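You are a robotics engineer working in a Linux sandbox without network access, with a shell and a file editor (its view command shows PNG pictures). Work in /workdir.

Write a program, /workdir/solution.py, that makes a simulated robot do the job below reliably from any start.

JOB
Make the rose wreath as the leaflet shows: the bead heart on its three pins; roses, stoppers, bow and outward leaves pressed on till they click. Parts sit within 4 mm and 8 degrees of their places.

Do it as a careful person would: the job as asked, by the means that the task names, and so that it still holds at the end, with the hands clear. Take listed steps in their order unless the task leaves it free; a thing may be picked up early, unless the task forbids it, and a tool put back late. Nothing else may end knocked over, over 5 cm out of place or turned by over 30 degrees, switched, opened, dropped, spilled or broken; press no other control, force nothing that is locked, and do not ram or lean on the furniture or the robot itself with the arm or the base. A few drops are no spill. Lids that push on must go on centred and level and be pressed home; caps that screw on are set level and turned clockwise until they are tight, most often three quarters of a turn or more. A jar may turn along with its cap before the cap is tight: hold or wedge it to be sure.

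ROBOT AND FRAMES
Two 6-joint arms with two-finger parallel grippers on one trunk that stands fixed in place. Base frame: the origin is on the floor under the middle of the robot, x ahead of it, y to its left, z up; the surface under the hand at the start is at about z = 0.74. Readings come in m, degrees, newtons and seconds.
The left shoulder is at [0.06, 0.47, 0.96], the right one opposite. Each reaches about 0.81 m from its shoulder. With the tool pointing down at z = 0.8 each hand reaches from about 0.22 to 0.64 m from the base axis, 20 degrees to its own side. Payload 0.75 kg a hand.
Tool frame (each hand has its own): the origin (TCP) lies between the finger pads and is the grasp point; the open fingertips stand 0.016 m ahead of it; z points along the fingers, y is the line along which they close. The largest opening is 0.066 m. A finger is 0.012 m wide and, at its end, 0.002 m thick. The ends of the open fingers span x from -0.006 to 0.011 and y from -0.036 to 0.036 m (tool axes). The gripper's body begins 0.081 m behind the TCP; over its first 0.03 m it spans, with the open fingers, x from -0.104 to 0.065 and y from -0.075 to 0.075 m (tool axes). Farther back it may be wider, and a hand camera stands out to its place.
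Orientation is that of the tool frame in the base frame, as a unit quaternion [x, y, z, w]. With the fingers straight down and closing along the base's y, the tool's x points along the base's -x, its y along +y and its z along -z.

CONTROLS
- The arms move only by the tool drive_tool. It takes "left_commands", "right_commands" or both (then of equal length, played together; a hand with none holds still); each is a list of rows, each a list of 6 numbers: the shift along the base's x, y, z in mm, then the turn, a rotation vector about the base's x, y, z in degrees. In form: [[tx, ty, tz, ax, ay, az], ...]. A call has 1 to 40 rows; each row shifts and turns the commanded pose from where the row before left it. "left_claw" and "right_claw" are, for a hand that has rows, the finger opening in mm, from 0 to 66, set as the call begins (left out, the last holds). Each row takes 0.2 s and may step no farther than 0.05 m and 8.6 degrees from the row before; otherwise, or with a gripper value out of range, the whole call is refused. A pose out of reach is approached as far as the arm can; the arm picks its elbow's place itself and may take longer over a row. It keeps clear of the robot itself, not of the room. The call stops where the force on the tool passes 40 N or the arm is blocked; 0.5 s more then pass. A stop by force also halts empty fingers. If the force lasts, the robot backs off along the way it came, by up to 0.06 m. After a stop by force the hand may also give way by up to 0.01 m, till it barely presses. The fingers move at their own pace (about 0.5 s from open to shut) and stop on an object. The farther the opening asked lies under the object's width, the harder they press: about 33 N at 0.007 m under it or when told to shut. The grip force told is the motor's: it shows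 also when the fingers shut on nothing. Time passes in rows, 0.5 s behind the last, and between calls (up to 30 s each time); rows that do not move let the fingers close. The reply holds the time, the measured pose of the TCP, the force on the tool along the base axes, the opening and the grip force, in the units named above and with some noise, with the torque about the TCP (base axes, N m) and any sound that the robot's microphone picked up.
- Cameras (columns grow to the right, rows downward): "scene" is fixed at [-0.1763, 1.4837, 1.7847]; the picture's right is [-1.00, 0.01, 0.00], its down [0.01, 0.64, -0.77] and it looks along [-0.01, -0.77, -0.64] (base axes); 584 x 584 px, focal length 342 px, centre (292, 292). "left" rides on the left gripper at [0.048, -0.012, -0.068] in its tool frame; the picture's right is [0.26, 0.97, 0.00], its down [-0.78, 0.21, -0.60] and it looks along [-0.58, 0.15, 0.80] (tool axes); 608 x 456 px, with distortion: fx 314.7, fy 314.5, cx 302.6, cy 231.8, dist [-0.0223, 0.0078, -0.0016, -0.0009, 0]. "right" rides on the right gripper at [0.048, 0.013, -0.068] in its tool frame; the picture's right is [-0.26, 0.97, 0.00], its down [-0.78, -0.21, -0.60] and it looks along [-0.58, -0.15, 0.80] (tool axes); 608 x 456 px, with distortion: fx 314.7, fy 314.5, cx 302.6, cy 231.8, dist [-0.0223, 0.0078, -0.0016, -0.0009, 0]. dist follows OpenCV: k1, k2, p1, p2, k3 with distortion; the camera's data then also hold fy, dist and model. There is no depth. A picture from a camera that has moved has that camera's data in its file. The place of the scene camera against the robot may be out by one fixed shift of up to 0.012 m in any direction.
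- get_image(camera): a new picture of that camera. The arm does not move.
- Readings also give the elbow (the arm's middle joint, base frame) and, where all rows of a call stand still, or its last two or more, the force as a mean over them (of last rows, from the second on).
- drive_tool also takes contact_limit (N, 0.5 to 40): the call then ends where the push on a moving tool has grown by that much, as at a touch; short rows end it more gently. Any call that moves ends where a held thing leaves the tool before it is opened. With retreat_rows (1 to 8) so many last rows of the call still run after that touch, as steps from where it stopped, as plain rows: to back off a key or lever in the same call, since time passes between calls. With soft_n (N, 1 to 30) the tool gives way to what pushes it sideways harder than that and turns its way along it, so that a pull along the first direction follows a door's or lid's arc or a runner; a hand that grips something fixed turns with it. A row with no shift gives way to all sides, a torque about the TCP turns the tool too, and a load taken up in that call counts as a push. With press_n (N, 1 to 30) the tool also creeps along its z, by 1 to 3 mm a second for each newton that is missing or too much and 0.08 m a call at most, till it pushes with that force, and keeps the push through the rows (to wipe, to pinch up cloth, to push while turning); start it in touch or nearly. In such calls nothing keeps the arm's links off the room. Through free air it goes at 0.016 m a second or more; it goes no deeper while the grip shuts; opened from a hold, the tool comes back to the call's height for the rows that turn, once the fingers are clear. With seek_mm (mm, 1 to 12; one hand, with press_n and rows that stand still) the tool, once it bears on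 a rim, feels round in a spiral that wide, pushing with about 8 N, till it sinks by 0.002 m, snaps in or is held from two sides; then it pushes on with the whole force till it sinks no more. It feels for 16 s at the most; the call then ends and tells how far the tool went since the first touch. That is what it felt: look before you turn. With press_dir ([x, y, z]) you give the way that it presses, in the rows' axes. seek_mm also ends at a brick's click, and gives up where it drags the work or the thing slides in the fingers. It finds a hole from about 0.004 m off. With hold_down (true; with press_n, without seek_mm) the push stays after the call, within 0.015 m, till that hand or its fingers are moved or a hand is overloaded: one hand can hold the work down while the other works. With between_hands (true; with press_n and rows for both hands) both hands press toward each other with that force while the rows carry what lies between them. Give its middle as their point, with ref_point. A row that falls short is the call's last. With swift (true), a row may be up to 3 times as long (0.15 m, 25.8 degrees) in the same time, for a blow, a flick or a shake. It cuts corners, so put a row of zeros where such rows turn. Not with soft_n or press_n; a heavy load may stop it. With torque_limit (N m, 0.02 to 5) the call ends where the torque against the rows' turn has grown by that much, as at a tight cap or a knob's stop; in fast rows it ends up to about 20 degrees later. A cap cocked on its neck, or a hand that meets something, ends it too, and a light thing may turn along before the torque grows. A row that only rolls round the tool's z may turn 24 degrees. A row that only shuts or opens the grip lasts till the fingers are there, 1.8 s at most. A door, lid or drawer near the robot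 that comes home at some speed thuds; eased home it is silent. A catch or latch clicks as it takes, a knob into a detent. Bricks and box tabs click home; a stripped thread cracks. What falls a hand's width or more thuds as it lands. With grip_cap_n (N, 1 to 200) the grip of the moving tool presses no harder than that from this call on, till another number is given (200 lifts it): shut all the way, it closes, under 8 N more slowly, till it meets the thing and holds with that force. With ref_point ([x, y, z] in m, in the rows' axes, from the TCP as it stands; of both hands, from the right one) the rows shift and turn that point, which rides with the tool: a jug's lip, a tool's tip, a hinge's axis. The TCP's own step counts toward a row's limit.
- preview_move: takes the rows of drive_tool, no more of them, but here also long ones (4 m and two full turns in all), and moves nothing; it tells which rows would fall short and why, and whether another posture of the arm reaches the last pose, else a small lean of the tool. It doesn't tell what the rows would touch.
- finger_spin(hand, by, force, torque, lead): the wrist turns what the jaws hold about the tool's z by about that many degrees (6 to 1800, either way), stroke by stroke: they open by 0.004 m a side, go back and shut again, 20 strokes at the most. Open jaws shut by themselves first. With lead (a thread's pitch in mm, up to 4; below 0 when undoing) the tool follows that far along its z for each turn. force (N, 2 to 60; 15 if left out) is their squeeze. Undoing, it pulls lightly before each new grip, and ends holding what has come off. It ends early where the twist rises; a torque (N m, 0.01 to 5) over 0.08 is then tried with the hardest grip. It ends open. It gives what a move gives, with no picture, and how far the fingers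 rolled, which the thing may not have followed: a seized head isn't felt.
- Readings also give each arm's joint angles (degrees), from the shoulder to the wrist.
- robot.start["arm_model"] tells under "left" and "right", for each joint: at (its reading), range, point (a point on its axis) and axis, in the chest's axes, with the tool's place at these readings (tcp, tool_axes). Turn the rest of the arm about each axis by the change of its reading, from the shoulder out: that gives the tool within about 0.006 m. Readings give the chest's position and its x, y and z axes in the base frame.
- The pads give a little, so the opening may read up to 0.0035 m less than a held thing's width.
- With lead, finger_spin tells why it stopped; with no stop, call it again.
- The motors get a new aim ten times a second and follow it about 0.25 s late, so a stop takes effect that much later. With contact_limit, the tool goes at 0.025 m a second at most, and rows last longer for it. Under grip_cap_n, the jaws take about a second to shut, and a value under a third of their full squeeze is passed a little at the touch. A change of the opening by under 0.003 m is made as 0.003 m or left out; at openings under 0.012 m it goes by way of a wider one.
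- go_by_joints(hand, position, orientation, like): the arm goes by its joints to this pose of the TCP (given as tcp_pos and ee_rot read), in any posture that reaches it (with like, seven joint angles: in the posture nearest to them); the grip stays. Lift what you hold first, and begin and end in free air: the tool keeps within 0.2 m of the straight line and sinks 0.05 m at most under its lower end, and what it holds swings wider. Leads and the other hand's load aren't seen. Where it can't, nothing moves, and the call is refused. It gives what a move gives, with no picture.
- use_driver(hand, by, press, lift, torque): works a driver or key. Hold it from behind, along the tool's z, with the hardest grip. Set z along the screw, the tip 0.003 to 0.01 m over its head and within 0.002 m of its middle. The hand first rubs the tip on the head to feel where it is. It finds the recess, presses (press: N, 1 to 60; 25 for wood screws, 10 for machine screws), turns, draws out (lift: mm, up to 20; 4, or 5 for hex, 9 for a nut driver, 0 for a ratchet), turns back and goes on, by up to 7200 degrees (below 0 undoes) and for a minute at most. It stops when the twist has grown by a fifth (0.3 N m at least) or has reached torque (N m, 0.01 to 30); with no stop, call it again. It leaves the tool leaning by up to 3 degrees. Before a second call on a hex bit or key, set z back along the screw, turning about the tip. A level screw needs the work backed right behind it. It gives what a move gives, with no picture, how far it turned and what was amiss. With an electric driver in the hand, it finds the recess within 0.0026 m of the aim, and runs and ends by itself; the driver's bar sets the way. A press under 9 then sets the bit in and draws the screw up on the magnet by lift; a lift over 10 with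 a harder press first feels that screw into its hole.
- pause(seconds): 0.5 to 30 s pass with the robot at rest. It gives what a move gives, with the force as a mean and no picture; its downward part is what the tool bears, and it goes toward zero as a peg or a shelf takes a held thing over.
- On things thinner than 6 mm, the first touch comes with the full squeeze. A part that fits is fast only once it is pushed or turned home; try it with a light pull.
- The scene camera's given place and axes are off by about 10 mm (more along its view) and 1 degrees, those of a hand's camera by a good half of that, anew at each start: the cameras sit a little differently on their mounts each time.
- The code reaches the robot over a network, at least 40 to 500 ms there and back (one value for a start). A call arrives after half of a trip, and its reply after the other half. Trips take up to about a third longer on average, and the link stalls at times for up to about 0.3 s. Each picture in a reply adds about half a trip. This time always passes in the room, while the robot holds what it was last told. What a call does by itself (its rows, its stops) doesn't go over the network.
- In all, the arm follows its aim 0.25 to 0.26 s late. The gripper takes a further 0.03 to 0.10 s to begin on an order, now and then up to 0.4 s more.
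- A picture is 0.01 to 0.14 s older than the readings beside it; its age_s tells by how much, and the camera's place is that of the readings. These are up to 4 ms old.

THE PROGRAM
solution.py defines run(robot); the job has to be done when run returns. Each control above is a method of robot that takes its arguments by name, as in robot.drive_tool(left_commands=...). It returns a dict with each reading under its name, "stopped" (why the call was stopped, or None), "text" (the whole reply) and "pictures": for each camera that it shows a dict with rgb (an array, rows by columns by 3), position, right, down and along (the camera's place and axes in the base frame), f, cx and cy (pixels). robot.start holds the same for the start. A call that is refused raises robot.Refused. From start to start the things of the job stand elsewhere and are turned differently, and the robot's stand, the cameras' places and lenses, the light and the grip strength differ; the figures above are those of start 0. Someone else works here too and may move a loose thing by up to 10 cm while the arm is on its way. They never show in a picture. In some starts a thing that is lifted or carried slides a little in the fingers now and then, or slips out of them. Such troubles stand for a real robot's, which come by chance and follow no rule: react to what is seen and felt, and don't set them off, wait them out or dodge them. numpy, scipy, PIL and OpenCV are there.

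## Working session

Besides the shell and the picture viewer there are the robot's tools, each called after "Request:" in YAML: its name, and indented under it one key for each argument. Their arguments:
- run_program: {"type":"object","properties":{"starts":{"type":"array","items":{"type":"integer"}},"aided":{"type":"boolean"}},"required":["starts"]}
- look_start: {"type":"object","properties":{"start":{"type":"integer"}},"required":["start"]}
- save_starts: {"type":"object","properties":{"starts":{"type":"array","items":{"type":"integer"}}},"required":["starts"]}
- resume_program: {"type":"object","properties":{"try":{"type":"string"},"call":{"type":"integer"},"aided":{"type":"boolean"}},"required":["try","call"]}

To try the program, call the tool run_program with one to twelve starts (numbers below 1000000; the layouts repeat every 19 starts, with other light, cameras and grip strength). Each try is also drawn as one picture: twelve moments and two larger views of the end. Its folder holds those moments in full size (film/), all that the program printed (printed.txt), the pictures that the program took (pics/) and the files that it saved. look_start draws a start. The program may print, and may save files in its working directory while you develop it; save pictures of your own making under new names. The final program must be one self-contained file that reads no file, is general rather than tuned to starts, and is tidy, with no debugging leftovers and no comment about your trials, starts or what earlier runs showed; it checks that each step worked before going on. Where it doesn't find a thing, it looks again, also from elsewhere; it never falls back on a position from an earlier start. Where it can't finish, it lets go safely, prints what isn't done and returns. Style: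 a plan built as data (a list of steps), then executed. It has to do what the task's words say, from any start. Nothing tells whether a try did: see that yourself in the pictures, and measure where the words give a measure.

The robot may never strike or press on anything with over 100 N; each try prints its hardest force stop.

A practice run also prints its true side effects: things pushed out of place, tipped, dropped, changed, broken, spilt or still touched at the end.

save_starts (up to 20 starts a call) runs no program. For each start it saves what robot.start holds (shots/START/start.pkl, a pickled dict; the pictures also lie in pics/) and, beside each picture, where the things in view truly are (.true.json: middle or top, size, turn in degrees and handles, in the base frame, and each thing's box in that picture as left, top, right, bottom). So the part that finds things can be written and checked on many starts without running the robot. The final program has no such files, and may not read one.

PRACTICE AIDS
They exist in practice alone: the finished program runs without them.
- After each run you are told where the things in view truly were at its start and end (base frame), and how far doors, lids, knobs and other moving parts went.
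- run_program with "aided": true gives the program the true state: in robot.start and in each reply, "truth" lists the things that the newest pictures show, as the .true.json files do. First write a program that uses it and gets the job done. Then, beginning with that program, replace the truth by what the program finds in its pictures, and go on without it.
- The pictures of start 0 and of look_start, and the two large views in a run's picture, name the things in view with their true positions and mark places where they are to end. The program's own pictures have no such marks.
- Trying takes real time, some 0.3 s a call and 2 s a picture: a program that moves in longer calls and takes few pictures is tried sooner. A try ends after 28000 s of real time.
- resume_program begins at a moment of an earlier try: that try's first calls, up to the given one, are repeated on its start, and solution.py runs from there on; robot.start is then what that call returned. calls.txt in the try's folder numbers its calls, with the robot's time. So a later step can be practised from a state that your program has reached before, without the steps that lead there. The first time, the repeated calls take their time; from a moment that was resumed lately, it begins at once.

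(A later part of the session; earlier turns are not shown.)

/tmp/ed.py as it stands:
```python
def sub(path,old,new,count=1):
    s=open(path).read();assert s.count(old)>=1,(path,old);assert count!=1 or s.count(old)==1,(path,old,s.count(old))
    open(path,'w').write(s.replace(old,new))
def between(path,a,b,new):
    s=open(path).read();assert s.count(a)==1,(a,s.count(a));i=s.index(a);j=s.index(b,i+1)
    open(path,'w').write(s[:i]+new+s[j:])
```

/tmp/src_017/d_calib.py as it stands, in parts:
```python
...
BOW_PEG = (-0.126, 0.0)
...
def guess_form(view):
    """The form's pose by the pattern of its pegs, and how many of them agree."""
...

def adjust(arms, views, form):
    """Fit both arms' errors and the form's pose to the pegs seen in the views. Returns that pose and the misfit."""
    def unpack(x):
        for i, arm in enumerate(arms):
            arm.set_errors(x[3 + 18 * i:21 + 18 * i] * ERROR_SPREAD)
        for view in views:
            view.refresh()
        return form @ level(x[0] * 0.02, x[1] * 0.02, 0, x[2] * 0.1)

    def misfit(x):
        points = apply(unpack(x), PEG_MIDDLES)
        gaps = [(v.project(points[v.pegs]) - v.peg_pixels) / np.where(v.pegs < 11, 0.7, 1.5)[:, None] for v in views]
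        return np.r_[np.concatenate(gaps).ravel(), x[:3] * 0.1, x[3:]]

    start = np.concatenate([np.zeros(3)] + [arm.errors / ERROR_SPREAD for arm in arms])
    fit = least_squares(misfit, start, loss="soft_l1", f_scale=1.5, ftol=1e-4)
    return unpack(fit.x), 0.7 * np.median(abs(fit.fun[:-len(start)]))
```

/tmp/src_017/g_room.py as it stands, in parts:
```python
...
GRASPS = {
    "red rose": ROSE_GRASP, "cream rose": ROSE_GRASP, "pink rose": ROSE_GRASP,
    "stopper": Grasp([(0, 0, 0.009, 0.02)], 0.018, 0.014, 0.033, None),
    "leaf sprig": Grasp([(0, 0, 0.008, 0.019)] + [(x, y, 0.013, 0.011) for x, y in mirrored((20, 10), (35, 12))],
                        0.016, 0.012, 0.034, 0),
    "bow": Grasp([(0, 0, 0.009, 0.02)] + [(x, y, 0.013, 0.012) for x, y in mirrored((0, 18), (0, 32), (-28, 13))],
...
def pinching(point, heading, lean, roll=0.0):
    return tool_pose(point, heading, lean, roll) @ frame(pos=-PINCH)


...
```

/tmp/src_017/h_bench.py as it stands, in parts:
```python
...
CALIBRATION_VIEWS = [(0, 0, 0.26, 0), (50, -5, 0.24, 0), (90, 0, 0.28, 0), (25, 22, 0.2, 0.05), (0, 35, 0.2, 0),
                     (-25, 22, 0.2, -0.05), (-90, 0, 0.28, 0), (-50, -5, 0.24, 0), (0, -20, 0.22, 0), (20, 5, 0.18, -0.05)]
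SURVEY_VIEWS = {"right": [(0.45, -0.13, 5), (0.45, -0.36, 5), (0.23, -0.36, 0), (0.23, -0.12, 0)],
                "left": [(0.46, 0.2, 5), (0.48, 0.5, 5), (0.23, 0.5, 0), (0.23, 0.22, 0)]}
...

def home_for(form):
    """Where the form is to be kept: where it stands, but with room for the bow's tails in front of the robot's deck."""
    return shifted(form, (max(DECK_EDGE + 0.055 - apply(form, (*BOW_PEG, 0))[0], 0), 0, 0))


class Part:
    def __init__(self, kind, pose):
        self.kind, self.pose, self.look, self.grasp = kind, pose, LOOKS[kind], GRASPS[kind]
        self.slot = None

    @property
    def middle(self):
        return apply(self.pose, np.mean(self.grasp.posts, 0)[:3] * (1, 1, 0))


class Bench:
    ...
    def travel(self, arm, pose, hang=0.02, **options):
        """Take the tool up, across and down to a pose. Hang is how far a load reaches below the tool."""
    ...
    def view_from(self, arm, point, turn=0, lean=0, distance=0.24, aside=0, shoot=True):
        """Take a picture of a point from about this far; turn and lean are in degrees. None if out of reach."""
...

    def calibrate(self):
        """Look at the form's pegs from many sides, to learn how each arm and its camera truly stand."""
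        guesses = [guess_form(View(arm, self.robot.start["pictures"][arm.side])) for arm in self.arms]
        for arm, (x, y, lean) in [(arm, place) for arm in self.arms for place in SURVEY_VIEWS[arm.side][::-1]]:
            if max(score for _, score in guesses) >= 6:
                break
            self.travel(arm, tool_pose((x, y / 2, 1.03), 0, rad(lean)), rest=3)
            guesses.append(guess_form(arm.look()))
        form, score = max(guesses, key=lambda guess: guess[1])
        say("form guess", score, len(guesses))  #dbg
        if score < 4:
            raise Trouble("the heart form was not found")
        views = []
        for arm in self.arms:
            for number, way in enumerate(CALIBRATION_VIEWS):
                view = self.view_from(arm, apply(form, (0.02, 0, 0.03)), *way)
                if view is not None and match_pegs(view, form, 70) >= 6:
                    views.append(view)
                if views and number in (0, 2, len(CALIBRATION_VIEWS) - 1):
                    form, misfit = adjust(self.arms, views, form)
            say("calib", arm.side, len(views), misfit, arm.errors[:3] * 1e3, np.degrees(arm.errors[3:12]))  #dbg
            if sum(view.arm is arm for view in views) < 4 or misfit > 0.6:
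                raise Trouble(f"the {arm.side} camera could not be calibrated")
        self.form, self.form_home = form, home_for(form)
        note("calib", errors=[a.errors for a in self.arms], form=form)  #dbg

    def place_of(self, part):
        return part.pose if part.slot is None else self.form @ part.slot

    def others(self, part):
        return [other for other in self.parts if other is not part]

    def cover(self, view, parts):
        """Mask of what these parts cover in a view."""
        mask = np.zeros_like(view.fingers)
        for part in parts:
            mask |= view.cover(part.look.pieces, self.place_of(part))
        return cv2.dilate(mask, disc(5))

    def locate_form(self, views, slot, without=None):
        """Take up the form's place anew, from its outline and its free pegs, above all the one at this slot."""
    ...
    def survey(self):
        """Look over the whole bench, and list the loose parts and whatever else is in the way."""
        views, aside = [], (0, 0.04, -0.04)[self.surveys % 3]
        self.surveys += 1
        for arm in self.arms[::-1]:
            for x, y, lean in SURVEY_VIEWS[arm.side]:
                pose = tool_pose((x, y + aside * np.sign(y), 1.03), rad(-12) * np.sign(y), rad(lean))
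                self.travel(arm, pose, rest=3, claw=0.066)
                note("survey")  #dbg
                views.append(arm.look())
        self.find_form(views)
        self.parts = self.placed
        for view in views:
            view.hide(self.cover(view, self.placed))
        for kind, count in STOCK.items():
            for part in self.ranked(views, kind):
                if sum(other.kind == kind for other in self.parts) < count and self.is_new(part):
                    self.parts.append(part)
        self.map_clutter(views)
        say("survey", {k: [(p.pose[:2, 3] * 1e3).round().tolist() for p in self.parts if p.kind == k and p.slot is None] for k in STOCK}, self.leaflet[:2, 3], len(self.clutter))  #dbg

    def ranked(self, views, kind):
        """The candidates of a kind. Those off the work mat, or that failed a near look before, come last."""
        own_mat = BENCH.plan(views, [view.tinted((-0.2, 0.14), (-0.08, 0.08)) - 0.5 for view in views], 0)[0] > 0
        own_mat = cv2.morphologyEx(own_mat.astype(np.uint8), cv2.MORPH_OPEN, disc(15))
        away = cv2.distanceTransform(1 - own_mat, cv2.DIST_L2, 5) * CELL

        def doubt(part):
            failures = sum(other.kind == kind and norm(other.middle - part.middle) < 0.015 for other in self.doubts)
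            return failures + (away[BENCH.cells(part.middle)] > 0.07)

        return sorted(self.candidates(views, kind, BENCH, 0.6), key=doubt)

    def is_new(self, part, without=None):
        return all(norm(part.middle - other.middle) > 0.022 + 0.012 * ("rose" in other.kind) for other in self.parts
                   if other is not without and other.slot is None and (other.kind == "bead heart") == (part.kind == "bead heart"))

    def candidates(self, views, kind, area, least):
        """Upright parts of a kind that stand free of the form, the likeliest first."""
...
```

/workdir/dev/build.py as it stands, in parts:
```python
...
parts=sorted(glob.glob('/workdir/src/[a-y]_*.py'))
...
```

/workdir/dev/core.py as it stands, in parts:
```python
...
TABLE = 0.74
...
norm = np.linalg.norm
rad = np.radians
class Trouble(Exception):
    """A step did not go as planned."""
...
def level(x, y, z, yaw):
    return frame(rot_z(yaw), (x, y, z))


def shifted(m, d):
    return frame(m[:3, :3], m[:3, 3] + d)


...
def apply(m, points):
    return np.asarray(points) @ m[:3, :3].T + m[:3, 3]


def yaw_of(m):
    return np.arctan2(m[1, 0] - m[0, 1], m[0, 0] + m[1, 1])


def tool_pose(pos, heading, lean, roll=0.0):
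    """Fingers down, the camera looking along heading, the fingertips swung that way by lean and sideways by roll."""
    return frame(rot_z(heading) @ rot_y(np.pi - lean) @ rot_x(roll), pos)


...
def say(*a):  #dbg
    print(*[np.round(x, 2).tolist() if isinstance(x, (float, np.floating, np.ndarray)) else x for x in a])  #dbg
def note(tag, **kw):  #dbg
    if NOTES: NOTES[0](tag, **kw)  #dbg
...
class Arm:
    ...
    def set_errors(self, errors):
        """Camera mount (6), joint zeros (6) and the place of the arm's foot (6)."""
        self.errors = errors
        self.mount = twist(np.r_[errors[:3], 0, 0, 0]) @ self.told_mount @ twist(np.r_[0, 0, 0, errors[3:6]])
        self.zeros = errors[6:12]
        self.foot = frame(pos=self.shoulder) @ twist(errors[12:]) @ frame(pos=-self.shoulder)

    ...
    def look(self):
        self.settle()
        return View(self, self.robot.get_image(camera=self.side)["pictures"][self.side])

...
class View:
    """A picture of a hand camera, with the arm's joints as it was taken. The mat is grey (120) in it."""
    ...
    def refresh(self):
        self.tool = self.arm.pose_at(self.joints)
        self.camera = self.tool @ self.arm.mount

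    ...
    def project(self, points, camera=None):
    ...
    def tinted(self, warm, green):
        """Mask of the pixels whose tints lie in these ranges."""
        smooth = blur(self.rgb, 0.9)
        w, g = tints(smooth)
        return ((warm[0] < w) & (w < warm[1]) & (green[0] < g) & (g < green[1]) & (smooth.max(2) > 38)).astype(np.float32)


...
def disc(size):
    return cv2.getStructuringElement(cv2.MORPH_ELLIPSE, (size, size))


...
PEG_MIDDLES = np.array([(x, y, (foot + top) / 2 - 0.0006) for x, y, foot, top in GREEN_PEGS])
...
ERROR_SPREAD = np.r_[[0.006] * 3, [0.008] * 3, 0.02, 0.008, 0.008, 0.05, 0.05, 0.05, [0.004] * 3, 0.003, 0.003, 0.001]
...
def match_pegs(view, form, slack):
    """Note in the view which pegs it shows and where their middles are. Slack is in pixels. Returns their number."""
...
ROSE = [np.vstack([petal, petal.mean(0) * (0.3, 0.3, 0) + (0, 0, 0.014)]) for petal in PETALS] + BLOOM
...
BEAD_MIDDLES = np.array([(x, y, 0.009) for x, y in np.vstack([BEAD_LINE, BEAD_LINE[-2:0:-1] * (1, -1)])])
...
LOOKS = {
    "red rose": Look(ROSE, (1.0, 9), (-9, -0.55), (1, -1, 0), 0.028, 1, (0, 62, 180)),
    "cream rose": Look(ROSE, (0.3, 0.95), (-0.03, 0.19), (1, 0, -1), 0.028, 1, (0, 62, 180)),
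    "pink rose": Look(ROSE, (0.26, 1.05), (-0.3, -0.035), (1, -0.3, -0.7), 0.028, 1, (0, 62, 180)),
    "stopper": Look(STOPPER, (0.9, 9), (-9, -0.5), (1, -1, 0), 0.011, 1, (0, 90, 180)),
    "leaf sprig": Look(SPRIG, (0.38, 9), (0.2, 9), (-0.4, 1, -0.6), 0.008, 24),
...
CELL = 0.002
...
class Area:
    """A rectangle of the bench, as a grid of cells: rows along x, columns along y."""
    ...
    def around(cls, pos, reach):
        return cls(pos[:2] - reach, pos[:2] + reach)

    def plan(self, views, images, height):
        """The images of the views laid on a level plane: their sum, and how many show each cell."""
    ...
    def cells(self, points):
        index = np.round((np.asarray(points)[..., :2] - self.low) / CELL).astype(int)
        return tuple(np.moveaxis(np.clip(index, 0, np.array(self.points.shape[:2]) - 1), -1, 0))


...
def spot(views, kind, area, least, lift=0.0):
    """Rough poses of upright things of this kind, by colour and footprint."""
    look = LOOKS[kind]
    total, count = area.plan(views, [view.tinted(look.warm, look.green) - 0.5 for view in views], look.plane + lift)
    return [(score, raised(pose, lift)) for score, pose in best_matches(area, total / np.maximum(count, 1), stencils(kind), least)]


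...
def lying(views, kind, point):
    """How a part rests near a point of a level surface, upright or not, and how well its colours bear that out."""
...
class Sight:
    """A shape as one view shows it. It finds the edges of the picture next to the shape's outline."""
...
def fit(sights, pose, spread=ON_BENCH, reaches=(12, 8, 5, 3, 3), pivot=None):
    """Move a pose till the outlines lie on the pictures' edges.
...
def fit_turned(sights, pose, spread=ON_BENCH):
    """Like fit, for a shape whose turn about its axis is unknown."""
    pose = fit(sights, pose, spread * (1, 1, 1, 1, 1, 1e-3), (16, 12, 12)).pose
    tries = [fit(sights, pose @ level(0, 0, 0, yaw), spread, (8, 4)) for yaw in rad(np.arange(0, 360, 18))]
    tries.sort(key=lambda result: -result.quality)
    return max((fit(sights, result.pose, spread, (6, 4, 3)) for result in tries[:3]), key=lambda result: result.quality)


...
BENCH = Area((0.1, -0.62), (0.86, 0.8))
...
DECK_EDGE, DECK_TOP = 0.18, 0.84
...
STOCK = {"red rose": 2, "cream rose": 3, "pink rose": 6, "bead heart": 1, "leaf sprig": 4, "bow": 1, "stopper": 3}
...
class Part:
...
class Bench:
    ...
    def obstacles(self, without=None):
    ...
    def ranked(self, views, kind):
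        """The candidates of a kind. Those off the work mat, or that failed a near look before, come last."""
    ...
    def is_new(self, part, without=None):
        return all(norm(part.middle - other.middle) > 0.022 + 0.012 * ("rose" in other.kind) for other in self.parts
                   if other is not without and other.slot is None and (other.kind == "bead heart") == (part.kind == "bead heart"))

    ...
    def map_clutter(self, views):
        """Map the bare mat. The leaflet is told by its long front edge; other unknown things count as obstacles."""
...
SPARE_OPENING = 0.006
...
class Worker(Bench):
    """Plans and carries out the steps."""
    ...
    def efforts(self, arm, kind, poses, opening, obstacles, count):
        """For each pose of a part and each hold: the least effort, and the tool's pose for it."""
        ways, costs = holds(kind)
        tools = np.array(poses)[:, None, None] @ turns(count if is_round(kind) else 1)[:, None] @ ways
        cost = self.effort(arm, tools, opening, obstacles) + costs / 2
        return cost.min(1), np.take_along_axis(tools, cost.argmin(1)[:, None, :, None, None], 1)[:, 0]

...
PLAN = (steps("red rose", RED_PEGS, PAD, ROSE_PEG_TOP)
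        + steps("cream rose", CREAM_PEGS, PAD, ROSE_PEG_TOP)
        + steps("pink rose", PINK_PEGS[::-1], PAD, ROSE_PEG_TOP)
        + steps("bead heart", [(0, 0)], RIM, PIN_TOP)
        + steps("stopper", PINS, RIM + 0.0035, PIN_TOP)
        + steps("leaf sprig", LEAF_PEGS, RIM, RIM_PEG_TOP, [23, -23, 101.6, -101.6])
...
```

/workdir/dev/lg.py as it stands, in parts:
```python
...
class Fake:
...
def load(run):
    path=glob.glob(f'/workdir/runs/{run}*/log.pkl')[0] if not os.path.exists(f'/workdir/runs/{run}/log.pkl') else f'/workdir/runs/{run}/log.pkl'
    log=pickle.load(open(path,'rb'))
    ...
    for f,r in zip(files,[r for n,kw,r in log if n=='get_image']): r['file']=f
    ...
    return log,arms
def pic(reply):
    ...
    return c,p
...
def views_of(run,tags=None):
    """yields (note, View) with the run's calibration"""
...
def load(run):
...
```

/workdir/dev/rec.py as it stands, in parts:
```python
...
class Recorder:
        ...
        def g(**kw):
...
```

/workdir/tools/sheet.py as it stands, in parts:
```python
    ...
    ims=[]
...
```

```bash
cd /workdir && for s in 11 13 2; do echo "== $s"; awk '/^bead heart \[/{p=1} /^stopper \[/{p=0} p' runs/017_start$s/out.txt | cut -c1-210 | head -26; done; grep -h TEST runs/018_start13/out.txt | cut -c1-170 | head -30
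```

```text
== 11
bead heart [0.0, 0.0] left from [339.53, 430.87] cost 6.18 lean 0.0 via None call 458
   inspect [-0.68, 0.34] 0.92 322
   at [-0.29, -0.56, 0.39] 1
   shut [0.64, 0.35, 0.12] [0.12, 0.18, 0.08] 0.8 w 13.0 g 32.3 grip [72.68, -114.89, 20.3]
   watch [0.01, 0.63, 1.88] [0.03, -1.46, 0.16] q 0.81 675
   form [0.26, -0.47] 0.13 q 0.9 188
     seen [[-1.98, 3.71, 59.02], [-1.42, 4.82, 58.65], [-2.49, 4.89, 53.8]]
     lower 30.0 [[1.09, -0.37, 33.15], [1.08, -0.37, 32.54], [1.09, -0.37, 32.39]] [0.83, -0.2, 0.49]
   watch [-0.05, 0.53, 3.01] [-0.08, -1.91, 0.25] q 0.87 660
   form [-0.06, -0.07] 0.15 q 0.88 94
     seen [[1.02, -0.62, 32.71], [1.18, -0.3, 31.21], [0.87, -0.3, 30.4]]
     lower 24.0 [[-0.12, -0.5, 25.47], [-0.12, -0.51, 25.65], [-0.11, -0.51, 24.34]] [0.11, 0.47, 0.38]
     lower 9.0 [[-0.51, -0.01, 11.91], [-0.19, 0.63, 11.55], [-0.83, 0.64, 10.54]] [0.24, -0.52, 0.78]
   watch [-0.09, 0.39, 3.35] [-0.23, -1.96, 0.16] q 0.86 643
   form [0.1, 0.01] 0.13 q 0.87 162
     seen [[-0.64, 0.18, 11.38], [-0.48, 0.5, 11.23], [-0.8, 0.51, 9.76]]
     lower 2.0 [[0.47, 0.32, 6.07], [0.29, -0.05, 4.66], [0.67, -0.05, 4.11]] [0.28, -0.69, 1.09]
   watch [2.15, 3.6, 65.08] [-0.51, -1.4, 0.19] q 0.85 663
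   form [0.21, -0.08] 0.1 q 0.87 224
     seen [[-0.08, 0.44, 0.74], [-0.07, 0.47, 0.39], [-0.1, 0.47, 0.42]]
== 13
bead heart [0.0, 0.0] left from [352.58, 432.67] cost 6.21 lean 0.0 via None call 409
   inspect [-0.29, 0.63] 0.9 325
   at [-0.28, 0.2, 0.79] 1
   shut [0.08, 0.04, -0.13] [-0.23, 0.29, -0.03] 0.85 w 13.2 g 25.2 grip [72.83, -114.95, 21.02]
bead heart: the left arm was stopped on its way
TROUBLE the left arm was stopped on its way call 418 [('stopped in row 6 (left hand): the held thing left the tool; the commanded pose is now the measured one', 'snap', 0.0, [0.416, 0.53, 0.875])]
   form [0.41, -0.85] 0.11 q 0.8 621
survey {'red rose': [], 'cream rose': [], 'pink rose': [], 'bead heart': [[362.0, 444.0]], 'leaf sprig': [[541.0, 356.0], [216.0, 344.0], [546.0, 486.0], [288.0, 186.0]], 'bow': [[368.0, -130.0]], 'stopper': [[
bead heart [0.0, 0.0] left from [362.34, 444.17] cost 6.21 lean 0.0 via None call 448
   inspect [-0.3, 1.04] 0.84 305
   at [-0.37, -0.35, -0.68] 1
   shut [0.6, -0.22, -0.15] [-0.26, 0.29, 0.09] 0.85 w 13.2 g 24.9 grip [71.76, -115.52, 20.58]
   watch [-5.0, 6.55, 34.23] [-7.98, -15.14, 2.01] q 0.69 600
   form [-0.54, 0.02] 0.1 q 0.07 187
   form [9.36, 1.03] 0.03 q 0.1 198
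   form [5.7, 9.0] 0.15 q 0.11 260
   form [-7.55, 10.43] -0.13 q 0.11 188
   form [-8.05, 0.82] 0.37 q 0.1 165
   form [-8.25, -11.36] -0.07 q 0.07 143
   form [5.66, -10.47] 0.14 q 0.09 188
     seen [[5.04, 13.31, 53.68], [8.73, 18.72, 36.67], [9.65, 23.26, -2.3]]
     lower 30.0 [[1.18, -1.85, 32.46], [1.35, -1.52, 31.57], [1.01, -1.52, 32.24]] [-1.82, 2.19, 1.64]
   watch [-12.73, 9.29, 50.59] [-11.7, -25.53, 2.22] q 0.72 643
   form [1.47, 0.58] 0.04 q 0.08 172
   form [13.34, -0.89] 0.26 q 0.12 144
   form [8.05, 10.02] 0.11 q 0.06 261
== 2
bead heart [0.0, 0.0] left from [326.58, 428.85] cost 6.2 lean 0.0 via None call 517
   inspect [-1.55, 0.53] 0.91 266
   at [-0.88, -0.34, -0.14] 1
   shut [1.08, 0.15, 0.12] [0.21, 0.08, 0.29] 0.84 w 13.0 g 33.7 grip [72.06, -114.89, 19.37]
   watch [-16.54, -1.51, 36.07] [-7.22, -15.99, -3.93] q 0.41 462
   form [1.39, -2.24] 1.54 q 0.15 267
   form [11.95, -1.19] 1.51 q 0.15 265
   form [5.91, 9.37] 1.65 q 0.15 261
   form [-4.48, 9.15] 1.47 q 0.11 262
   form [-9.22, -1.87] 1.99 q 0.16 258
   form [-4.56, -6.44] 1.58 q 0.13 265
   form [1.62, -5.79] 1.4 q 0.14 268
     seen [[18.01, 18.74, 57.04], [14.98, 7.56, 32.18], [32.38, 12.27, -1.05]]
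     lower 30.0 [[-0.01, -1.15, 30.61], [0.25, -0.63, 31.97], [-0.28, -0.64, 32.1]] [-4.25, 2.21, 1.07]
   watch [-35.88, -4.04, 49.76] [-6.11, -30.5, -7.59] q 0.54 469
   form [1.1, -0.03] 1.22 q 0.11 267
   form [12.25, 2.04] 1.02 q 0.15 247
   form [7.55, 7.58] 2.01 q 0.11 257
   form [-6.95, 10.56] 1.4 q 0.11 254
   form [-11.75, 0.42] 1.27 q 0.14 249
   form [-5.6, -12.02] 1.32 q 0.14 271
   form [5.92, -8.47] 1.63 q 0.15 262
     seen [[11.48, 6.45, 42.51], [9.98, -6.33, 5.52], [24.11, -5.24, -0.02]]
     lower 24.0 [[-1.42, 0.1, 48.76], [2.2, -0.8, 11.69], [3.81, -0.73, 9.2]] [1.78, -0.21, -2.38]
     lower 24.0 [[-2.73, -1.06, 50.02], [2.01, -0.2, 11.77], [1.72, -0.2, 9.85]] [3.79, -0.04, -2.23]
     lower 24.0 [[-2.87, -1.05, 50.6], [1.84, -0.32, 12.15], [1.6, -0.32, 10.57]] [3.6, -0.13, -2.08]
TEST 8 10 0 200 1 down [-0.2, -0.61, 0.19] q 0.79 w 13.2 g 25.2 depth [4.4, -0.04, 13.8]
TEST 8 10 0 200 1 up None [-0.6, -0.98, -0.45] q 0.56 w 13.2 g 24.5 depth [4.4, -0.04, 13.8]
TEST 8 10 0 200 1 later [-0.91, -1.26, -0.2] q 0.58 w 13.2 g 24.6 depth [4.4, -0.04, 13.8]
TEST 8 10 0 14 1 down [-0.05, -0.55, 0.18] q 0.78 w 13.4 g 14.0 depth [4.42, -0.07, 11.84]
TEST 8 10 0 14 1 up None [8.97, -11.2, -0.17] q 0.2 w 13.4 g 14.6 depth [4.42, -0.07, 11.84]
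TEST 8 10 0 14 1 later [7.76, -10.56, 0.2] q 0.22 w 13.4 g 14.4 depth [4.42, -0.07, 11.84]
TEST 8 10 0.0 200 1 down [0.0, -0.63, 0.12] q 0.79 w 13.2 g 24.8 depth [3.15, -0.12, 14.73]
TEST 8 10 0.0 200 1 up None [-0.3, -0.6, -0.23] q 0.61 w 13.2 g 24.7 depth [3.15, -0.12, 14.73]
TEST 8 10 0.0 200 1 later [-0.17, -1.27, -0.11] q 0.62 w 13.2 g 25.0 depth [3.15, -0.12, 14.73]
TEST 8 10 -0.0 14 1 down [-0.11, -0.67, 0.09] q 0.78 w 13.4 g 14.9 depth [3.35, -0.12, 10.25]
TEST 8 10 -0.0 14 1 up None [-9.22, -12.28, 1.04] q 0.25 w 13.4 g 14.7 depth [3.35, -0.12, 10.25]
TEST 8 10 -0.0 14 1 later [-0.18, -10.07, -0.29] q 0.22 w 13.4 g 14.5 depth [3.35, -0.12, 10.25]
TEST 7 0 0 14 1 down [0.06, -0.48, 0.01] q 0.79 w 13.4 g 14.5 depth [1.04, -0.05, 10.99]
TEST 7 0 0 14 1 up None [-0.51, -0.4, -0.38] q 0.61 w 13.4 g 14.3 depth [1.04, -0.05, 10.99]
TEST 7 0 0 14 1 later [-0.69, -0.86, -0.31] q 0.62 w 13.4 g 14.8 depth [1.04, -0.05, 10.99]
TEST 9 0 0 200 1 down [-0.17, -0.64, 0.1] q 0.78 w 13.2 g 24.5 depth [2.0, -0.12, 12.0]
TEST 9 0 0 200 1 up None [-7.47, -12.76, 0.93] q 0.2 w 13.2 g 25.7 depth [2.0, -0.12, 12.0]
TEST 9 0 0 200 1 later [-8.63, 0.93, 0.47] q 0.2 w 13.2 g 25.1 depth [2.0, -0.12, 12.0]
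TEST 13 0 0 200 0 down [-0.17, -0.25, -0.11] q 0.79 w 13.2 g 24.0 depth [1.32, -0.21, 11.29]
TEST 13 0 0 200 0 up None [-6.26, -11.55, -1.79] q 0.43 w 13.2 g 25.1 depth [1.32, -0.21, 11.29]
TEST 13 0 0 200 0 later [-6.97, -12.9, -1.27] q 0.38 w 13.2 g 24.8 depth [1.32, -0.21, 11.29]
TEST 13 0 -0.0 200 1 down [-0.37, -0.37, -0.12] q 0.79 w 13.2 g 25.3 depth [2.46, -0.19, 9.83]
TEST 13 0 -0.0 200 1 up None [8.63, 9.84, -0.96] q 0.28 w 13.2 g 25.1 depth [2.46, -0.19, 9.83]
TEST 13 0 -0.0 200 1 later [8.89, 9.68, -0.47] q 0.25 w 13.2 g 24.8 depth [2.46, -0.19, 9.83]
TEST 13 0 0 200 1 down [-0.52, -0.59, -0.1] q 0.78 w 13.2 g 25.3 depth [1.41, -0.22, 11.09]
TEST 13 0 0 200 1 up None [8.87, 9.11, -0.99] q 0.27 w 13.2 g 24.8 depth [1.41, -0.22, 11.09]
TEST 13 0 0 200 1 later [1.55, 8.37, 1.17] q 0.28 w 13.2 g 24.8 depth [1.41, -0.22, 11.09]
```

```bash
cd /workdir && cat > /tmp/t.py <<'E'
import sys;sys.path.insert(0,'dev')
from lg import *
B=BEAD_MIDDLES;c=B.mean(0);print(c,len(B))
for i in range(0,28):
    a,b=B[i],B[i+1];m=(a+b)/2;al=(b-a)/norm(b-a);al1=(B[i+1]-B[i-1])/norm(B[i+1]-B[i-1])
    print(i,(a[:2]*1e3).round(),'bead lever',round((c-a)@al1*1e3),'mid lever',round((c-m)@al*1e3),'across',round(np.cross(al,c-m)[2]*1e3))
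E
python3 /tmp/t.py
```

```text
[0.0343 0.     0.009 ] 52
0 [-104.    0.] bead lever 0 mid lever 75 across -111
1 [-95.  12.] bead lever 77 mid lever 77 across -98
2 [-84.  22.] bead lever 70 mid lever 62 across -98
3 [-73.  33.] bead lever 55 mid lever 48 across -98
4 [-62.  43.] bead lever 40 mid lever 32 across -98
5 [-52.  53.] bead lever 25 mid lever 18 across -98
6 [-41.  64.] bead lever 10 mid lever 3 across -98
7 [-30.  74.] bead lever -5 mid lever -13 across -98
8 [-19.  85.] bead lever -20 mid lever -27 across -98
9 [-8. 95.] bead lever -35 mid lever -43 across -98
10 [  3. 106.] bead lever -48 mid lever -54 across -100
11 [ 14. 116.] bead lever -53 mid lever -52 across -108
12 [ 27. 124.] bead lever -47 mid lever -42 across -119
13 [ 41. 128.] bead lever -38 mid lever -33 across -126
14 [ 56. 131.] bead lever -26 mid lever -19 across -132
15 [ 71. 130.] bead lever -12 mid lever -4 across -135
16 [ 85. 125.] bead lever 2 mid lever 7 across -134
17 [ 98. 118.] bead lever 15 mid lever 23 across -131
18 [109. 108.] bead lever 28 mid lever 33 across -125
19 [118.  96.] bead lever 39 mid lever 43 across -117
20 [125.  83.] bead lever 49 mid lever 55 across -106
21 [128.  68.] bead lever 58 mid lever 61 across -94
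22 [128.  53.] bead lever 62 mid lever 62 across -82
23 [125.  38.] bead lever 64 mid lever 65 across -66
24 [119.  24.] bead lever 64 mid lever 62 across -53
25 [110.  12.] bead lever 52 mid lever 42 across -59
26 [102.   0.] bead lever 0 mid lever -42 across -59
27 [110. -12.] bead lever -52 mid lever -62 across -53
```

```bash
cd /workdir && grep -n -A7 'TROUBLE' runs/017_start8/out.txt | cut -c1-170 | grep -v '^--' | head -24; grep -h '^calib\|^form guess' runs/01[678]*/out.txt | cut -c1-150 | awk '{print $1,$2,$3,$4}' | tr '\n' ';'; cat > /tmp/t.py <<'E'
import sys;sys.path.insert(0,'dev')
from lg import *
G=pickle.load(open('/tmp/tipped.pkl','rb'))
for i,(run,key,vs) in enumerate(G):
    p=apply(vs[0].note['pose'],(0,0,0.02));p[2]=TABLE;kind=key[0]
    pose,q=lying(vs,kind,p);look=LOOKS[kind];out=[]
    for v in vs:
        m=spot([v],kind,Area.around(p,0.05),0.2)
        if m:
            s=[Sight(v,look.pieces,look.mix)];r=fit_turned(s,m[0][1]) if look.pieces is ROSE else fit(s,m[0][1])
            out.append(f'{m[0][0]:.2f}/q{r.quality:.2f}')
        else: out.append('-')
    print(i,key,'tilt',round(np.degrees(np.arccos(pose[2,2]))),round(q,2),*out)
E
python3 /tmp/t.py
```

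```text
56:TROUBLE the cream rose is no longer where it was call 189 [(None, 'snap', 0.0599, [0.361, -0.222, 0.825])]
57-   form [-1.21, 0.34] -0.12 q 0.89 695
58-survey {'red rose': [], 'cream rose': [[350.0, -172.0]], 'pink rose': [[352.0, -344.0], [554.0, -292.0], [280.0, -352.0], [430.0, -374.0], [600.0, -158.0], [596.0, -70
59-cream rose [82.0, -36.0] right from [350.0, -172.0] cost 2.39 lean 22.0 via None call 217
60-   inspect [0.65, 3.33] 0.89 167
61-   at [-0.11, -0.79, 0.33] 1
62-   shut [0.36, -1.07, 0.92] [-0.97, 0.24, -0.58] 0.72 w 43.3 g 30.0 grip [13.48, 0.23, 33.54]
63-   held [-0.06, -0.07, 0.03] [-0.0, -0.0, -0.0] q 0.41 0.43 68 w 43.3
73:TROUBLE no cream rose is in sight and in reach call 243 [(None, 'snap', 0.0514, [0.451, 0.022, 0.853])]
74-   form [-2.76, -2.47] -0.36 q 0.9 907
75-survey {'red rose': [], 'cream rose': [], 'pink rose': [[282.0, -354.0], [352.0, -342.0], [554.0, -290.0], [598.0, -70.0], [600.0, -156.0], [428.0, -374.0]], 'bead hea
76-cream rose: no cream rose is in sight and in reach
77:TROUBLE no cream rose is in sight and in reach call 271 [(None, 'snap', 0.0659, [0.231, 0.182, 1.025])]
78-   form [-0.07, -0.01] -0.41 q 0.89 788
79-survey {'red rose': [], 'cream rose': [], 'pink rose': [[352.0, -342.0], [282.0, -352.0], [600.0, -156.0], [598.0, -70.0], [554.0, -292.0], [428.0, -374.0]], 'bead hea
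80-cream rose: no cream rose is in sight and in reach
81:TROUBLE no cream rose is in sight and in reach call 300 [(None, 'snap', 0.0659, [0.232, 0.219, 1.025])]
82-   form [-0.09, -0.02] -0.32 q 0.9 652
83-survey {'red rose': [], 'cream rose': [], 'pink rose': [[352.0, -344.0], [554.0, -292.0], [280.0, -352.0], [600.0, -156.0], [428.0, -374.0], [596.0, -70.0]], 'bead hea
84-cream rose: no cream rose is in sight and in reach
85:TROUBLE no cream rose is in sight and in reach call 329 [(None, 'snap', 0.0659, [0.232, 0.264, 1.024])]
86-   form [0.22, 0.08] -0.41 q 0.89 911
87-survey {'red rose': [], 'cream rose': [], 'pink rose': [[282.0, -354.0], [352.0, -342.0], [554.0, -290.0], [598.0, -70.0], [600.0, -156.0], [428.0, -374.0]], 'bead hea
88-cream rose: no cream rose is in sight and in reach
form guess 6.06 10;calib left 8 0.14;calib right 18 0.17;form guess 11.68 2;calib left 9 0.12;calib right 18 0.13;form guess 9.45 2;calib left 8 0.14;calib right 17 0.13;form guess 9.95 2;calib left 8 0.13;calib right 17 0.14;form guess 10.83 2;calib left 9 0.13;calib right 18 0.13;form guess 8.74 6;calib left 8 0.13;calib right 17 0.14;form guess 6.58 2;calib left 8 0.1;calib right 12 0.1;form guess 6.06 2;calib left 9 0.1;calib right 18 0.12;form guess 9.45 2;calib left 9 0.16;calib right 18 0.15;form guess 6.58 2;calib left 8 0.1;calib right 12 0.1;form guess 6.54 7;calib left 9 0.1;calib right 19 0.14;form guess 10.07 2;calib left 9 0.12;calib right 18 0.13;form guess 7.81 6;calib left 9 0.1;calib right 18 0.14;0 ('red rose', 35, 0) tilt 62 0.63 0.65/q0.46 0.68/q0.43 0.62/q0.37
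1 ('pink rose', 55, 0) tilt 62 0.76 0.76/q0.40 0.80/q0.54 0.68/q0.39
2 ('cream rose', 75, 0) tilt 62 0.72 0.43/q0.29 0.63/q0.48 0.48/q0.25
3 ('pink rose', 95, 0) tilt 62 0.63 0.58/q0.38 0.66/q0.37 0.60/q0.36
4 ('red rose', 0, 0.09) tilt 0 0.66 0.80/q0.94 0.83/q0.79 0.89/q0.86
5 ('cream rose', 10, 0.09) tilt 0 0.71 0.84/q0.94 0.86/q0.82 0.89/q0.89
6 ('pink rose', 20, 0) tilt 0 0.79 0.87/q0.95 0.88/q0.84 0.87/q0.78
7 ('pink rose', 105, 0) tilt 62 0.61 0.53/q0.36 0.59/q0.42 0.64/q0.44
8 ('cream rose', 110, 0.03) tilt 180 0.67 0.25/q0.42 0.49/q0.42 -
9 ('red rose', 100, 0.06) tilt 62 0.7 0.43/q0.30 0.51/q0.36 0.43/q0.27
10 ('pink rose', 20, 0.09) tilt 0 0.79 0.84/q0.94 0.81/q0.87 0.86/q0.82
11 ('pink rose', 0, 0.09) tilt 0 0.78 0.85/q0.78 0.88/q0.75 0.86/q0.76
12 ('bow', 105, 0.03) tilt 0 0.53 0.78/q0.75 0.70/q0.48 0.71/q0.59
13 ('leaf sprig', 110, 0.03) tilt 0 0.66 0.54/q0.88 0.46/q0.75 0.51/q0.68
14 ('stopper', 50, 0) tilt 90 0.79 0.92/q0.67 0.99/q0.41 0.96/q0.47
15 ('stopper', 90, 0) tilt 90 0.71 0.92/q0.75 0.91/q0.50 0.94/q0.51
16 ('stopper', 10, 0.09) tilt 90 -0.57 - - -
17 ('leaf sprig', 90, 0) tilt 180 -0.11 0.32/q0.27 0.28/q0.00 0.26/q0.32
18 ('leaf sprig', 10, 0.09) tilt 0 0.04 0.78/q0.91 - 0.77/q0.93
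19 ('leaf sprig', 100, 0.04) tilt 0 -0.72 - - -
```

```bash
cd /workdir && cat > /tmp/t.py <<'E'
import sys;sys.path.insert(0,'dev')
from lg import *
for run in sorted(os.path.basename(p) for p in glob.glob('runs/01[78]_*')):
    log,arms=load(run);V=[]
    for n,kw,r in log:
        if n=='note' and kw['tag']=='calib':
            for a,e in zip(arms.values(),kw['errors']): a.set_errors(e)
            form=kw['form'];break
        if n=='drive_tool':
            for a in arms.values(): a.reply=r
        if n=='get_image': c,p=pic(r);V.append(View(arms[c],p))
    else: print(run,'none');continue
    res=[]
    for v in V[-20:]:
        v.refresh()
        if match_pegs(v,form,70)>=6: res.append(np.median(norm(v.project(apply(form,PEG_MIDDLES)[v.pegs])-v.peg_pixels,axis=1)))
    E=np.concatenate([a.errors/ERROR_SPREAD for a in arms.values()])
    print(run,len(V),len(res),'worst',np.round(sorted(res)[-2:],2),'chi max',abs(E).max().round(1),'rms',np.sqrt((E**2).mean()).round(2),[ (a.errors/ERROR_SPREAD)[[6,12,13]].round(1) for a in arms.values()])
E
python3 /tmp/t.py
```

```text
017_start11 27 20 worst [0.67 4.01] chi max 2.3 rms 0.68 [array([ 0.6, -0. ,  0.7]), array([-0.7,  0. , -0.7])]
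017_start12 18 18 worst [0.33 0.39] chi max 1.4 rms 0.62 [array([ 0.5,  0.3, -0.5]), array([ 1.2, -0.3,  0.5])]
017_start13 18 17 worst [0.5  0.53] chi max 2.1 rms 0.84 [array([-0.4, -0.1, -0.3]), array([-0. ,  0.1,  0.3])]
017_start14 18 17 worst [0.36 0.5 ] chi max 1.1 rms 0.42 [array([0.5, 0. , 0.3]), array([-0.3, -0. , -0.3])]
017_start16 18 18 worst [0.38 0.42] chi max 1.8 rms 0.73 [array([ 0.1,  0.1, -0.2]), array([ 0.6, -0.1,  0.2])]
017_start19 23 18 worst [0.44 0.7 ] chi max 2.5 rms 0.69 [array([ 0.2,  0. , -0.1]), array([ 0. , -0. ,  0.1])]
017_start2 19 13 worst [0.36 0.36] chi max 1.5 rms 0.58 [array([1. , 0.2, 0. ]), array([-0.1, -0.2, -0. ])]
017_start8 18 18 worst [0.36 0.41] chi max 1.5 rms 0.66 [array([-0.9, -0.1, -0.6]), array([0.2, 0.1, 0.6])]
018_start13 18 18 worst [0.44 0.49] chi max 1.8 rms 0.79 [array([-0.4, -0.1, -0.4]), array([-0. ,  0.1,  0.4])]
018_start2 19 13 worst [0.29 0.35] chi max 1.5 rms 0.57 [array([1.1, 0.2, 0.1]), array([-0.1, -0.2, -0.1])]
018_start3 24 20 worst [0.49 0.85] chi max 1.2 rms 0.55 [array([ 0.2, -0. ,  0.1]), array([-0.3,  0. , -0.1])]
018_start4 18 18 worst [0.39 0.42] chi max 0.8 rms 0.41 [array([-0.3, -0.1, -0. ]), array([-0.2,  0.1,  0. ])]
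018_start5 22 19 worst [0.47 0.58] chi max 2.9 rms 0.75 [array([0.9, 0.1, 0.3]), array([-0.5, -0.1, -0.3])]
```

```bash
cd /workdir && python3 - <<'E'
import sys;sys.path.insert(0,'/tmp')
from ed import *
between('src/g_room.py','        for before, (x, y, _), after in zip(','    else:\n        for heading in',
'''        for one, other in zip(BEAD_MIDDLES, np.roll(BEAD_MIDDLES, 1, 0)):
            (x, y, _), along = (one + other) / 2, (other - one) / norm(other - one)
            lever = abs((BEAD_MIDDLES.mean(0) - (x, y, 0)) @ along)
            if lever < 0.025:
                ways += [(pinching((x, y, grasp.height), np.arctan2(way * along[1], way * along[0]), rad(lean), rad(roll)),
                          (lever / 0.015) ** 2 + (lean / 15) ** 2 + (roll / 10) ** 2)
                         for way in (1, -1) for lean in (-10, 0, 10, 20) for roll in (-14, -7, 0, 7, 14)]
''')
E
python3 dev/build.py && cat > /tmp/t.py <<'E'
import sys;sys.path.insert(0,'dev')
from lg import *
V,arms,form=views_of('017_start12',("survey",));V=V[:8];b=Worker(Fake(load('017_start12')[0][0][2]));b.form=form
print(form[:2,3],np.degrees(yaw_of(form)))
for kind,count in STOCK.items():
    for part in b.ranked(V,kind):
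        if sum(o.kind==kind for o in b.parts)<count and b.is_new(part): b.parts.append(part)
b.map_clutter(V);print('leaflet',b.leaflet[:2,3]);b.clutter=[];b.leaflet=None
for x in(0.30,0.38,0.42,0.45,0.48):
  for y in(-0.13,-0.03,0.07,0.17,0.27):
    b.form=level(x,y,TABLE,0);b.parts=[];out=[]
    for step in PLAN:
        ob=b.obstacles();g=GRASPS[step.kind]
        c=[b.efforts(a,step.kind,[b.form@step.slot],g.width+SPARE_OPENING,ob,24)[0].min() for a in b.arms]
        out.append(c[0] if step.kind=='bead heart' else min(c));p=Part(step.kind,np.eye(4));p.slot=step.slot;b.parts.append(p)
    print(x,y,' '.join(f'{c:2.0f}' if c<99 else ' X' for c in out))
E
python3 /tmp/t.py
```

```text
[0.3813 0.0692] 0.20978874188769986
leaflet [0.674 0.104]
0.3 -0.13  0  0  0  0  0  0  3  0  0  1  1  5  4  0  0  0  0  0  0  X
0.3 -0.03  0  0  0  0  0  0  3  0  0  1  1  5  4  0  0  0  0  0  0  X
0.3 0.07  0  0  0  0  0  0  3  0  0  1  1  5  4  0  0  0  1  0  0  X
0.3 0.17  0  0  0  0  0  0  3  0  0  0  1  5  4  0  0  0  0  0  0  X
0.3 0.27  0  0  0  0  0  0  3  0  0  0  1  5  4  0  0  0  0  0  0  X
0.38 -0.13  0  0  0  0  0  0  3  0  0  1  2  5  4  0  0  1  0  0  0  3
0.38 -0.03  0  0  1  0  0  0  3  0  0  1  1  5  5  0  0  2  0  0  0  3
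0.38 0.07  0  0  0  0  0  0  3  0  0  2  1  5  4  0  0  0  4  0  0  3
0.38 0.17  0  0  0  0  0  0  3  0  0  1  1  5  4  0  0  0  0  0  0  3
0.38 0.27  0  0  0  0  0  0  3  0  0  0  1  5  4  0  0  0  0  0  0  3
0.42 -0.13  0  0  0  0  0  0  3  0  0  1  5  5  4  0  0  2  0  0  0  3
0.42 -0.03  0  0  1  0  0  0  3  0  0  1  2  5 12  0  0  5  1  0  0  3
0.42 0.07  0  0  0  0  0  0  3  0  0  5  1  5  5  0  0  0 12  0  0  3
0.42 0.17  0  0  0  0  0  0  3  0  0  2  1  5  4  0  0  0  1  0  1  3
0.42 0.27  0  0  0  0  0  0  3  0  0  0  1  5  4  0  0  0  0  0  0  3
0.45 -0.13  0  0  0  0  0  0  3  0  0  1  8  6  4  0  0  7  0  1  0  3
0.45 -0.03  0  0  2  1  0  0  3  0  0  1  4  5 14  0  0 11  3  0  0  3
0.45 0.07  0  0  0  1  0  0  3  0  0  6  1  5 12  0  1  1 15  0  0  3
0.45 0.17  0  0  0  0  0  0  3  0  0  5  1  5  4  0  0  0  2  0  2  3
0.45 0.27  0  0  0  0  0  0  3  0  0  1  1  5  4  0  0  0  0  0  0  3
0.48 -0.13  0  0  0  0  0  0  3  0  0  1 11  8  5  0  0  X  1  2  0  3
0.48 -0.03  1  0  3  1  0  0  3  0  0  4  5  5 15  0  0 15  6  0  0  3
0.48 0.07  0  0  0  2  0  0  3  1  0  9  2  5 14  0  1  3 17  0  1  3
0.48 0.17  0  0  0  0  0  0  3  0  0  8  1  5  4  0  0  1  6  0  3  3
0.48 0.27  0  0  0  0  0  0  3  0  0  1  1  5  3  0  0  0  1  0  0  3
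```

```bash
cd /workdir && python3 - <<'E'
import sys;sys.path.insert(0,'/tmp')
from ed import *
H='src/h_bench.py';J='src/j_job.py'
between(H,'def home_for(form):','class Part:','''def home_for(form):
    """Where the form is to be kept: where it stands, but within easy reach and with room for the bow before the deck."""
    x = apply(form, (*BOW_PEG, 0))[0] - DECK_EDGE
    return shifted(form, (np.clip(x, 0.055, 0.085) - x, 0, 0))


''')
sub(H,'''        self.slot = None

    @property
    def middle''','''        self.slot, self.sure = None, True

    @property
    def middle''')
between(H,'    def calibrate(self):','    def place_of(','''    def calibrate(self):
        """Learn how each arm and its camera truly stand. It begins anew if the form is moved meanwhile."""
        guesses = [guess_form(View(arm, self.robot.start["pictures"][arm.side])) for arm in self.arms]
        for least in (6, 6, 4):
            form = self.study_form(self.seek_form(guesses), least)
            if form is not None:
                self.form, self.form_home = form, home_for(form)
                note("calib", errors=[a.errors for a in self.arms], form=form)  #dbg
                return
            guesses = []
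            for arm in self.arms:
                arm.set_errors(np.zeros(18))
        raise Trouble("the cameras could not be calibrated on the form")

    def seek_form(self, guesses):
        """The form's rough pose: the best of these guesses, or of further ones from above the bench."""
        for arm, (x, y, lean) in [(arm, place) for arm in self.arms for place in SURVEY_VIEWS[arm.side][::-1]]:
            if any(score >= 6 for _, score in guesses):
                break
            self.travel(arm, tool_pose((x, y / 2, 1.03), 0, rad(lean)), rest=3)
            guesses = guesses + [guess_form(arm.look())]
        form, score = max(guesses, key=lambda guess: guess[1])
        say("form guess", score, len(guesses))  #dbg
        if score < 4:
            raise Trouble("the heart form was not found")
        return form

    def study_form(self, form, least):
        """Fit both arms to the form's pegs from many sides. Returns the form's pose if enough views agree on it."""
        views = []
        for arm in self.arms:
            for number, way in enumerate(CALIBRATION_VIEWS):
                view = self.view_from(arm, apply(form, (0.02, 0, 0.03)), *way)
                if view is not None and match_pegs(view, form, 70) >= 6:
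                    views.append(view)
                if views and number in (0, 2, len(CALIBRATION_VIEWS) - 1):
                    form = adjust(self.arms, views, form)
            misfits = np.array([np.median(norm(peg_gaps(view, form), axis=1)) for view in views])
            say("calib", arm.side, len(views), np.sort(misfits)[-3:], abs(arm.errors / ERROR_SPREAD).max(), arm.errors[:3] * 1e3, np.degrees(arm.errors[3:12]))  #dbg
            if sum(view.arm is arm for view in views) < least or (misfits > 1.2).sum() > 6 - least:
                return None
        return form if max(abs(arm.errors / ERROR_SPREAD).max() for arm in self.arms) < 27 / least else None

''')
between('src/d_calib.py','def adjust(','    def unpack(','''def peg_gaps(view, form):
    """How far the pegs of a view are, in pixels, from where this pose of the form puts them."""
    return view.project(apply(form, PEG_MIDDLES[view.pegs])) - view.peg_pixels


def adjust(arms, views, form):
    """Fit both arms' errors and the form's pose to the pegs seen in the views. Returns that pose."""
''')
sub('src/d_calib.py','''        points = apply(unpack(x), PEG_MIDDLES)
        gaps = [(v.project(points[v.pegs]) - v.peg_pixels) / np.where(v.pegs < 11, 0.7, 1.5)[:, None] for v in views]
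''','''        pose = unpack(x)
        gaps = [peg_gaps(view, pose) / np.where(view.pegs < 11, 0.7, 1.5)[:, None] for view in views]
''')
sub('src/d_calib.py','''    fit = least_squares(misfit, start, loss="soft_l1", f_scale=1.5, ftol=1e-4)
    return unpack(fit.x), 0.7 * np.median(abs(fit.fun[:-len(start)]))
''','''    return unpack(least_squares(misfit, start, loss="soft_l1", f_scale=1.5, ftol=1e-4).x)


''')
# survey
between(H,'        for kind, count in STOCK.items():\n            for part in self.ranked','        self.map_clutter(views)','''        self.take_stock(views)
''')
between(H,'    def ranked(self, views, kind):','    def is_new(','''    def take_stock(self, views):
        """Add the likeliest candidates till each kind is complete.

        A part is not sure if it shows only faintly, lies off the work mat, or has given trouble at that place before."""
        mat = BENCH.plan(views, [view.tinted((-0.2, 0.14), (-0.08, 0.08)) - 0.5 for view in views], 0)[0] > 0
        mat = cv2.morphologyEx(mat.astype(np.uint8), cv2.MORPH_OPEN, disc(15))
        off_mat = cv2.distanceTransform(1 - mat, cv2.DIST_L2, 5) * CELL > 0.07

        def doubts(part):
            failures = sum(other.kind == part.kind and norm(other.middle - part.middle) < 0.02 for other in self.doubts)
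            return failures + 2 * off_mat[BENCH.cells(part.middle)]

        def missing(kind):
            return sum(part.kind == kind for part in self.parts) < STOCK[kind]

        found = functools.cache(lambda kind, least: self.candidates(views, kind, BENCH, least))
        for most, least, kind in itertools.product(range(5), (0.6, 0.3, 0.15), STOCK):
            for part in found(kind, least) if missing(kind) and least > 0.5 - 0.2 * most else []:
                if missing(kind) and doubts(part) <= most - (least < 0.5) - (least < 0.2) and self.is_new(part):
                    part.sure = most == 0
                    self.parts.append(part)

''')
E
python3 dev/build.py && cat > /tmp/t.py <<'E'
import sys;sys.path.insert(0,'dev')
from lg import *
import time
run='017_start8'
V,arms,form=views_of(run,("survey",));b=Worker(Fake(load(run)[0][0][2]));b.form=form
print([ (t['name'],t['centre']) for t in V[10].truth or []][:3])
for k in(1,2,3,4):
    vs=V[8*k:8*k+8]
    for least in(0.3,0.15):
        t=time.time();b.parts=[];b.take_stock(vs) if 0 else None
        c=b.candidates(vs,'cream rose',BENCH,least);out=[]
        for p in c:
            if b.is_new(p): b.parts.append(p);out.append((p.pose[:2,3]*1e3).round().astype(int).tolist())
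        print(k,least,len(c),len(out),out[:12],round(time.time()-t,1))
E
python3 /tmp/t.py; grep -m1 survey runs/017_start8/out.txt | cut -c1-200
```

```text
[]
1 0.3 32 20 [[350, -172], [784, 408], [630, 402], [652, -498], [620, -532], [782, 164], [786, 312], [776, -546], [690, -574], [292, 26], [712, 384], [720, 422]] 0.4
1 0.15 55 36 [[350, -172], [784, 408], [630, 402], [652, -498], [620, -532], [782, 164], [786, 312], [776, -546], [690, -574], [292, 26], [712, 384], [720, 422]] 0.4
2 0.3 30 21 [[782, 300], [320, -8], [784, 402], [400, -286], [668, -490], [630, 408], [636, -506], [492, 210], [452, -92], [682, 444], [720, 422], [710, 380]] 0.4
2 0.15 53 39 [[782, 300], [320, -8], [784, 402], [400, -286], [668, -490], [630, 408], [636, -506], [492, 210], [452, -92], [682, 444], [720, 422], [710, 380]] 0.4
3 0.3 26 20 [[636, 380], [638, -504], [784, 404], [400, -286], [782, 174], [456, -96], [368, -48], [784, 304], [708, 380], [720, 422], [642, 426], [838, 94]] 0.4
3 0.15 53 40 [[636, 380], [638, -504], [784, 404], [400, -286], [782, 174], [456, -96], [368, -48], [784, 304], [708, 380], [720, 422], [642, 426], [838, 94]] 0.4
4 0.3 34 21 [[784, 408], [630, 400], [622, -526], [786, 312], [782, 164], [656, -496], [776, -546], [288, 26], [712, 384], [720, 422], [692, -522], [830, 388]] 0.4
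4 0.15 54 37 [[784, 408], [630, 400], [622, -526], [786, 312], [782, 164], [656, -496], [776, -546], [288, 26], [712, 384], [720, 422], [692, -522], [830, 388]] 0.4
survey {'red rose': [[484.0, -188.0], [594.0, -374.0]], 'cream rose': [[488.0, -282.0], [350.0, -172.0], [360.0, -238.0]], 'pink rose': [[352.0, -342.0], [282.0, -352.0], [554.0, -290.0], [598.0, -70.
```

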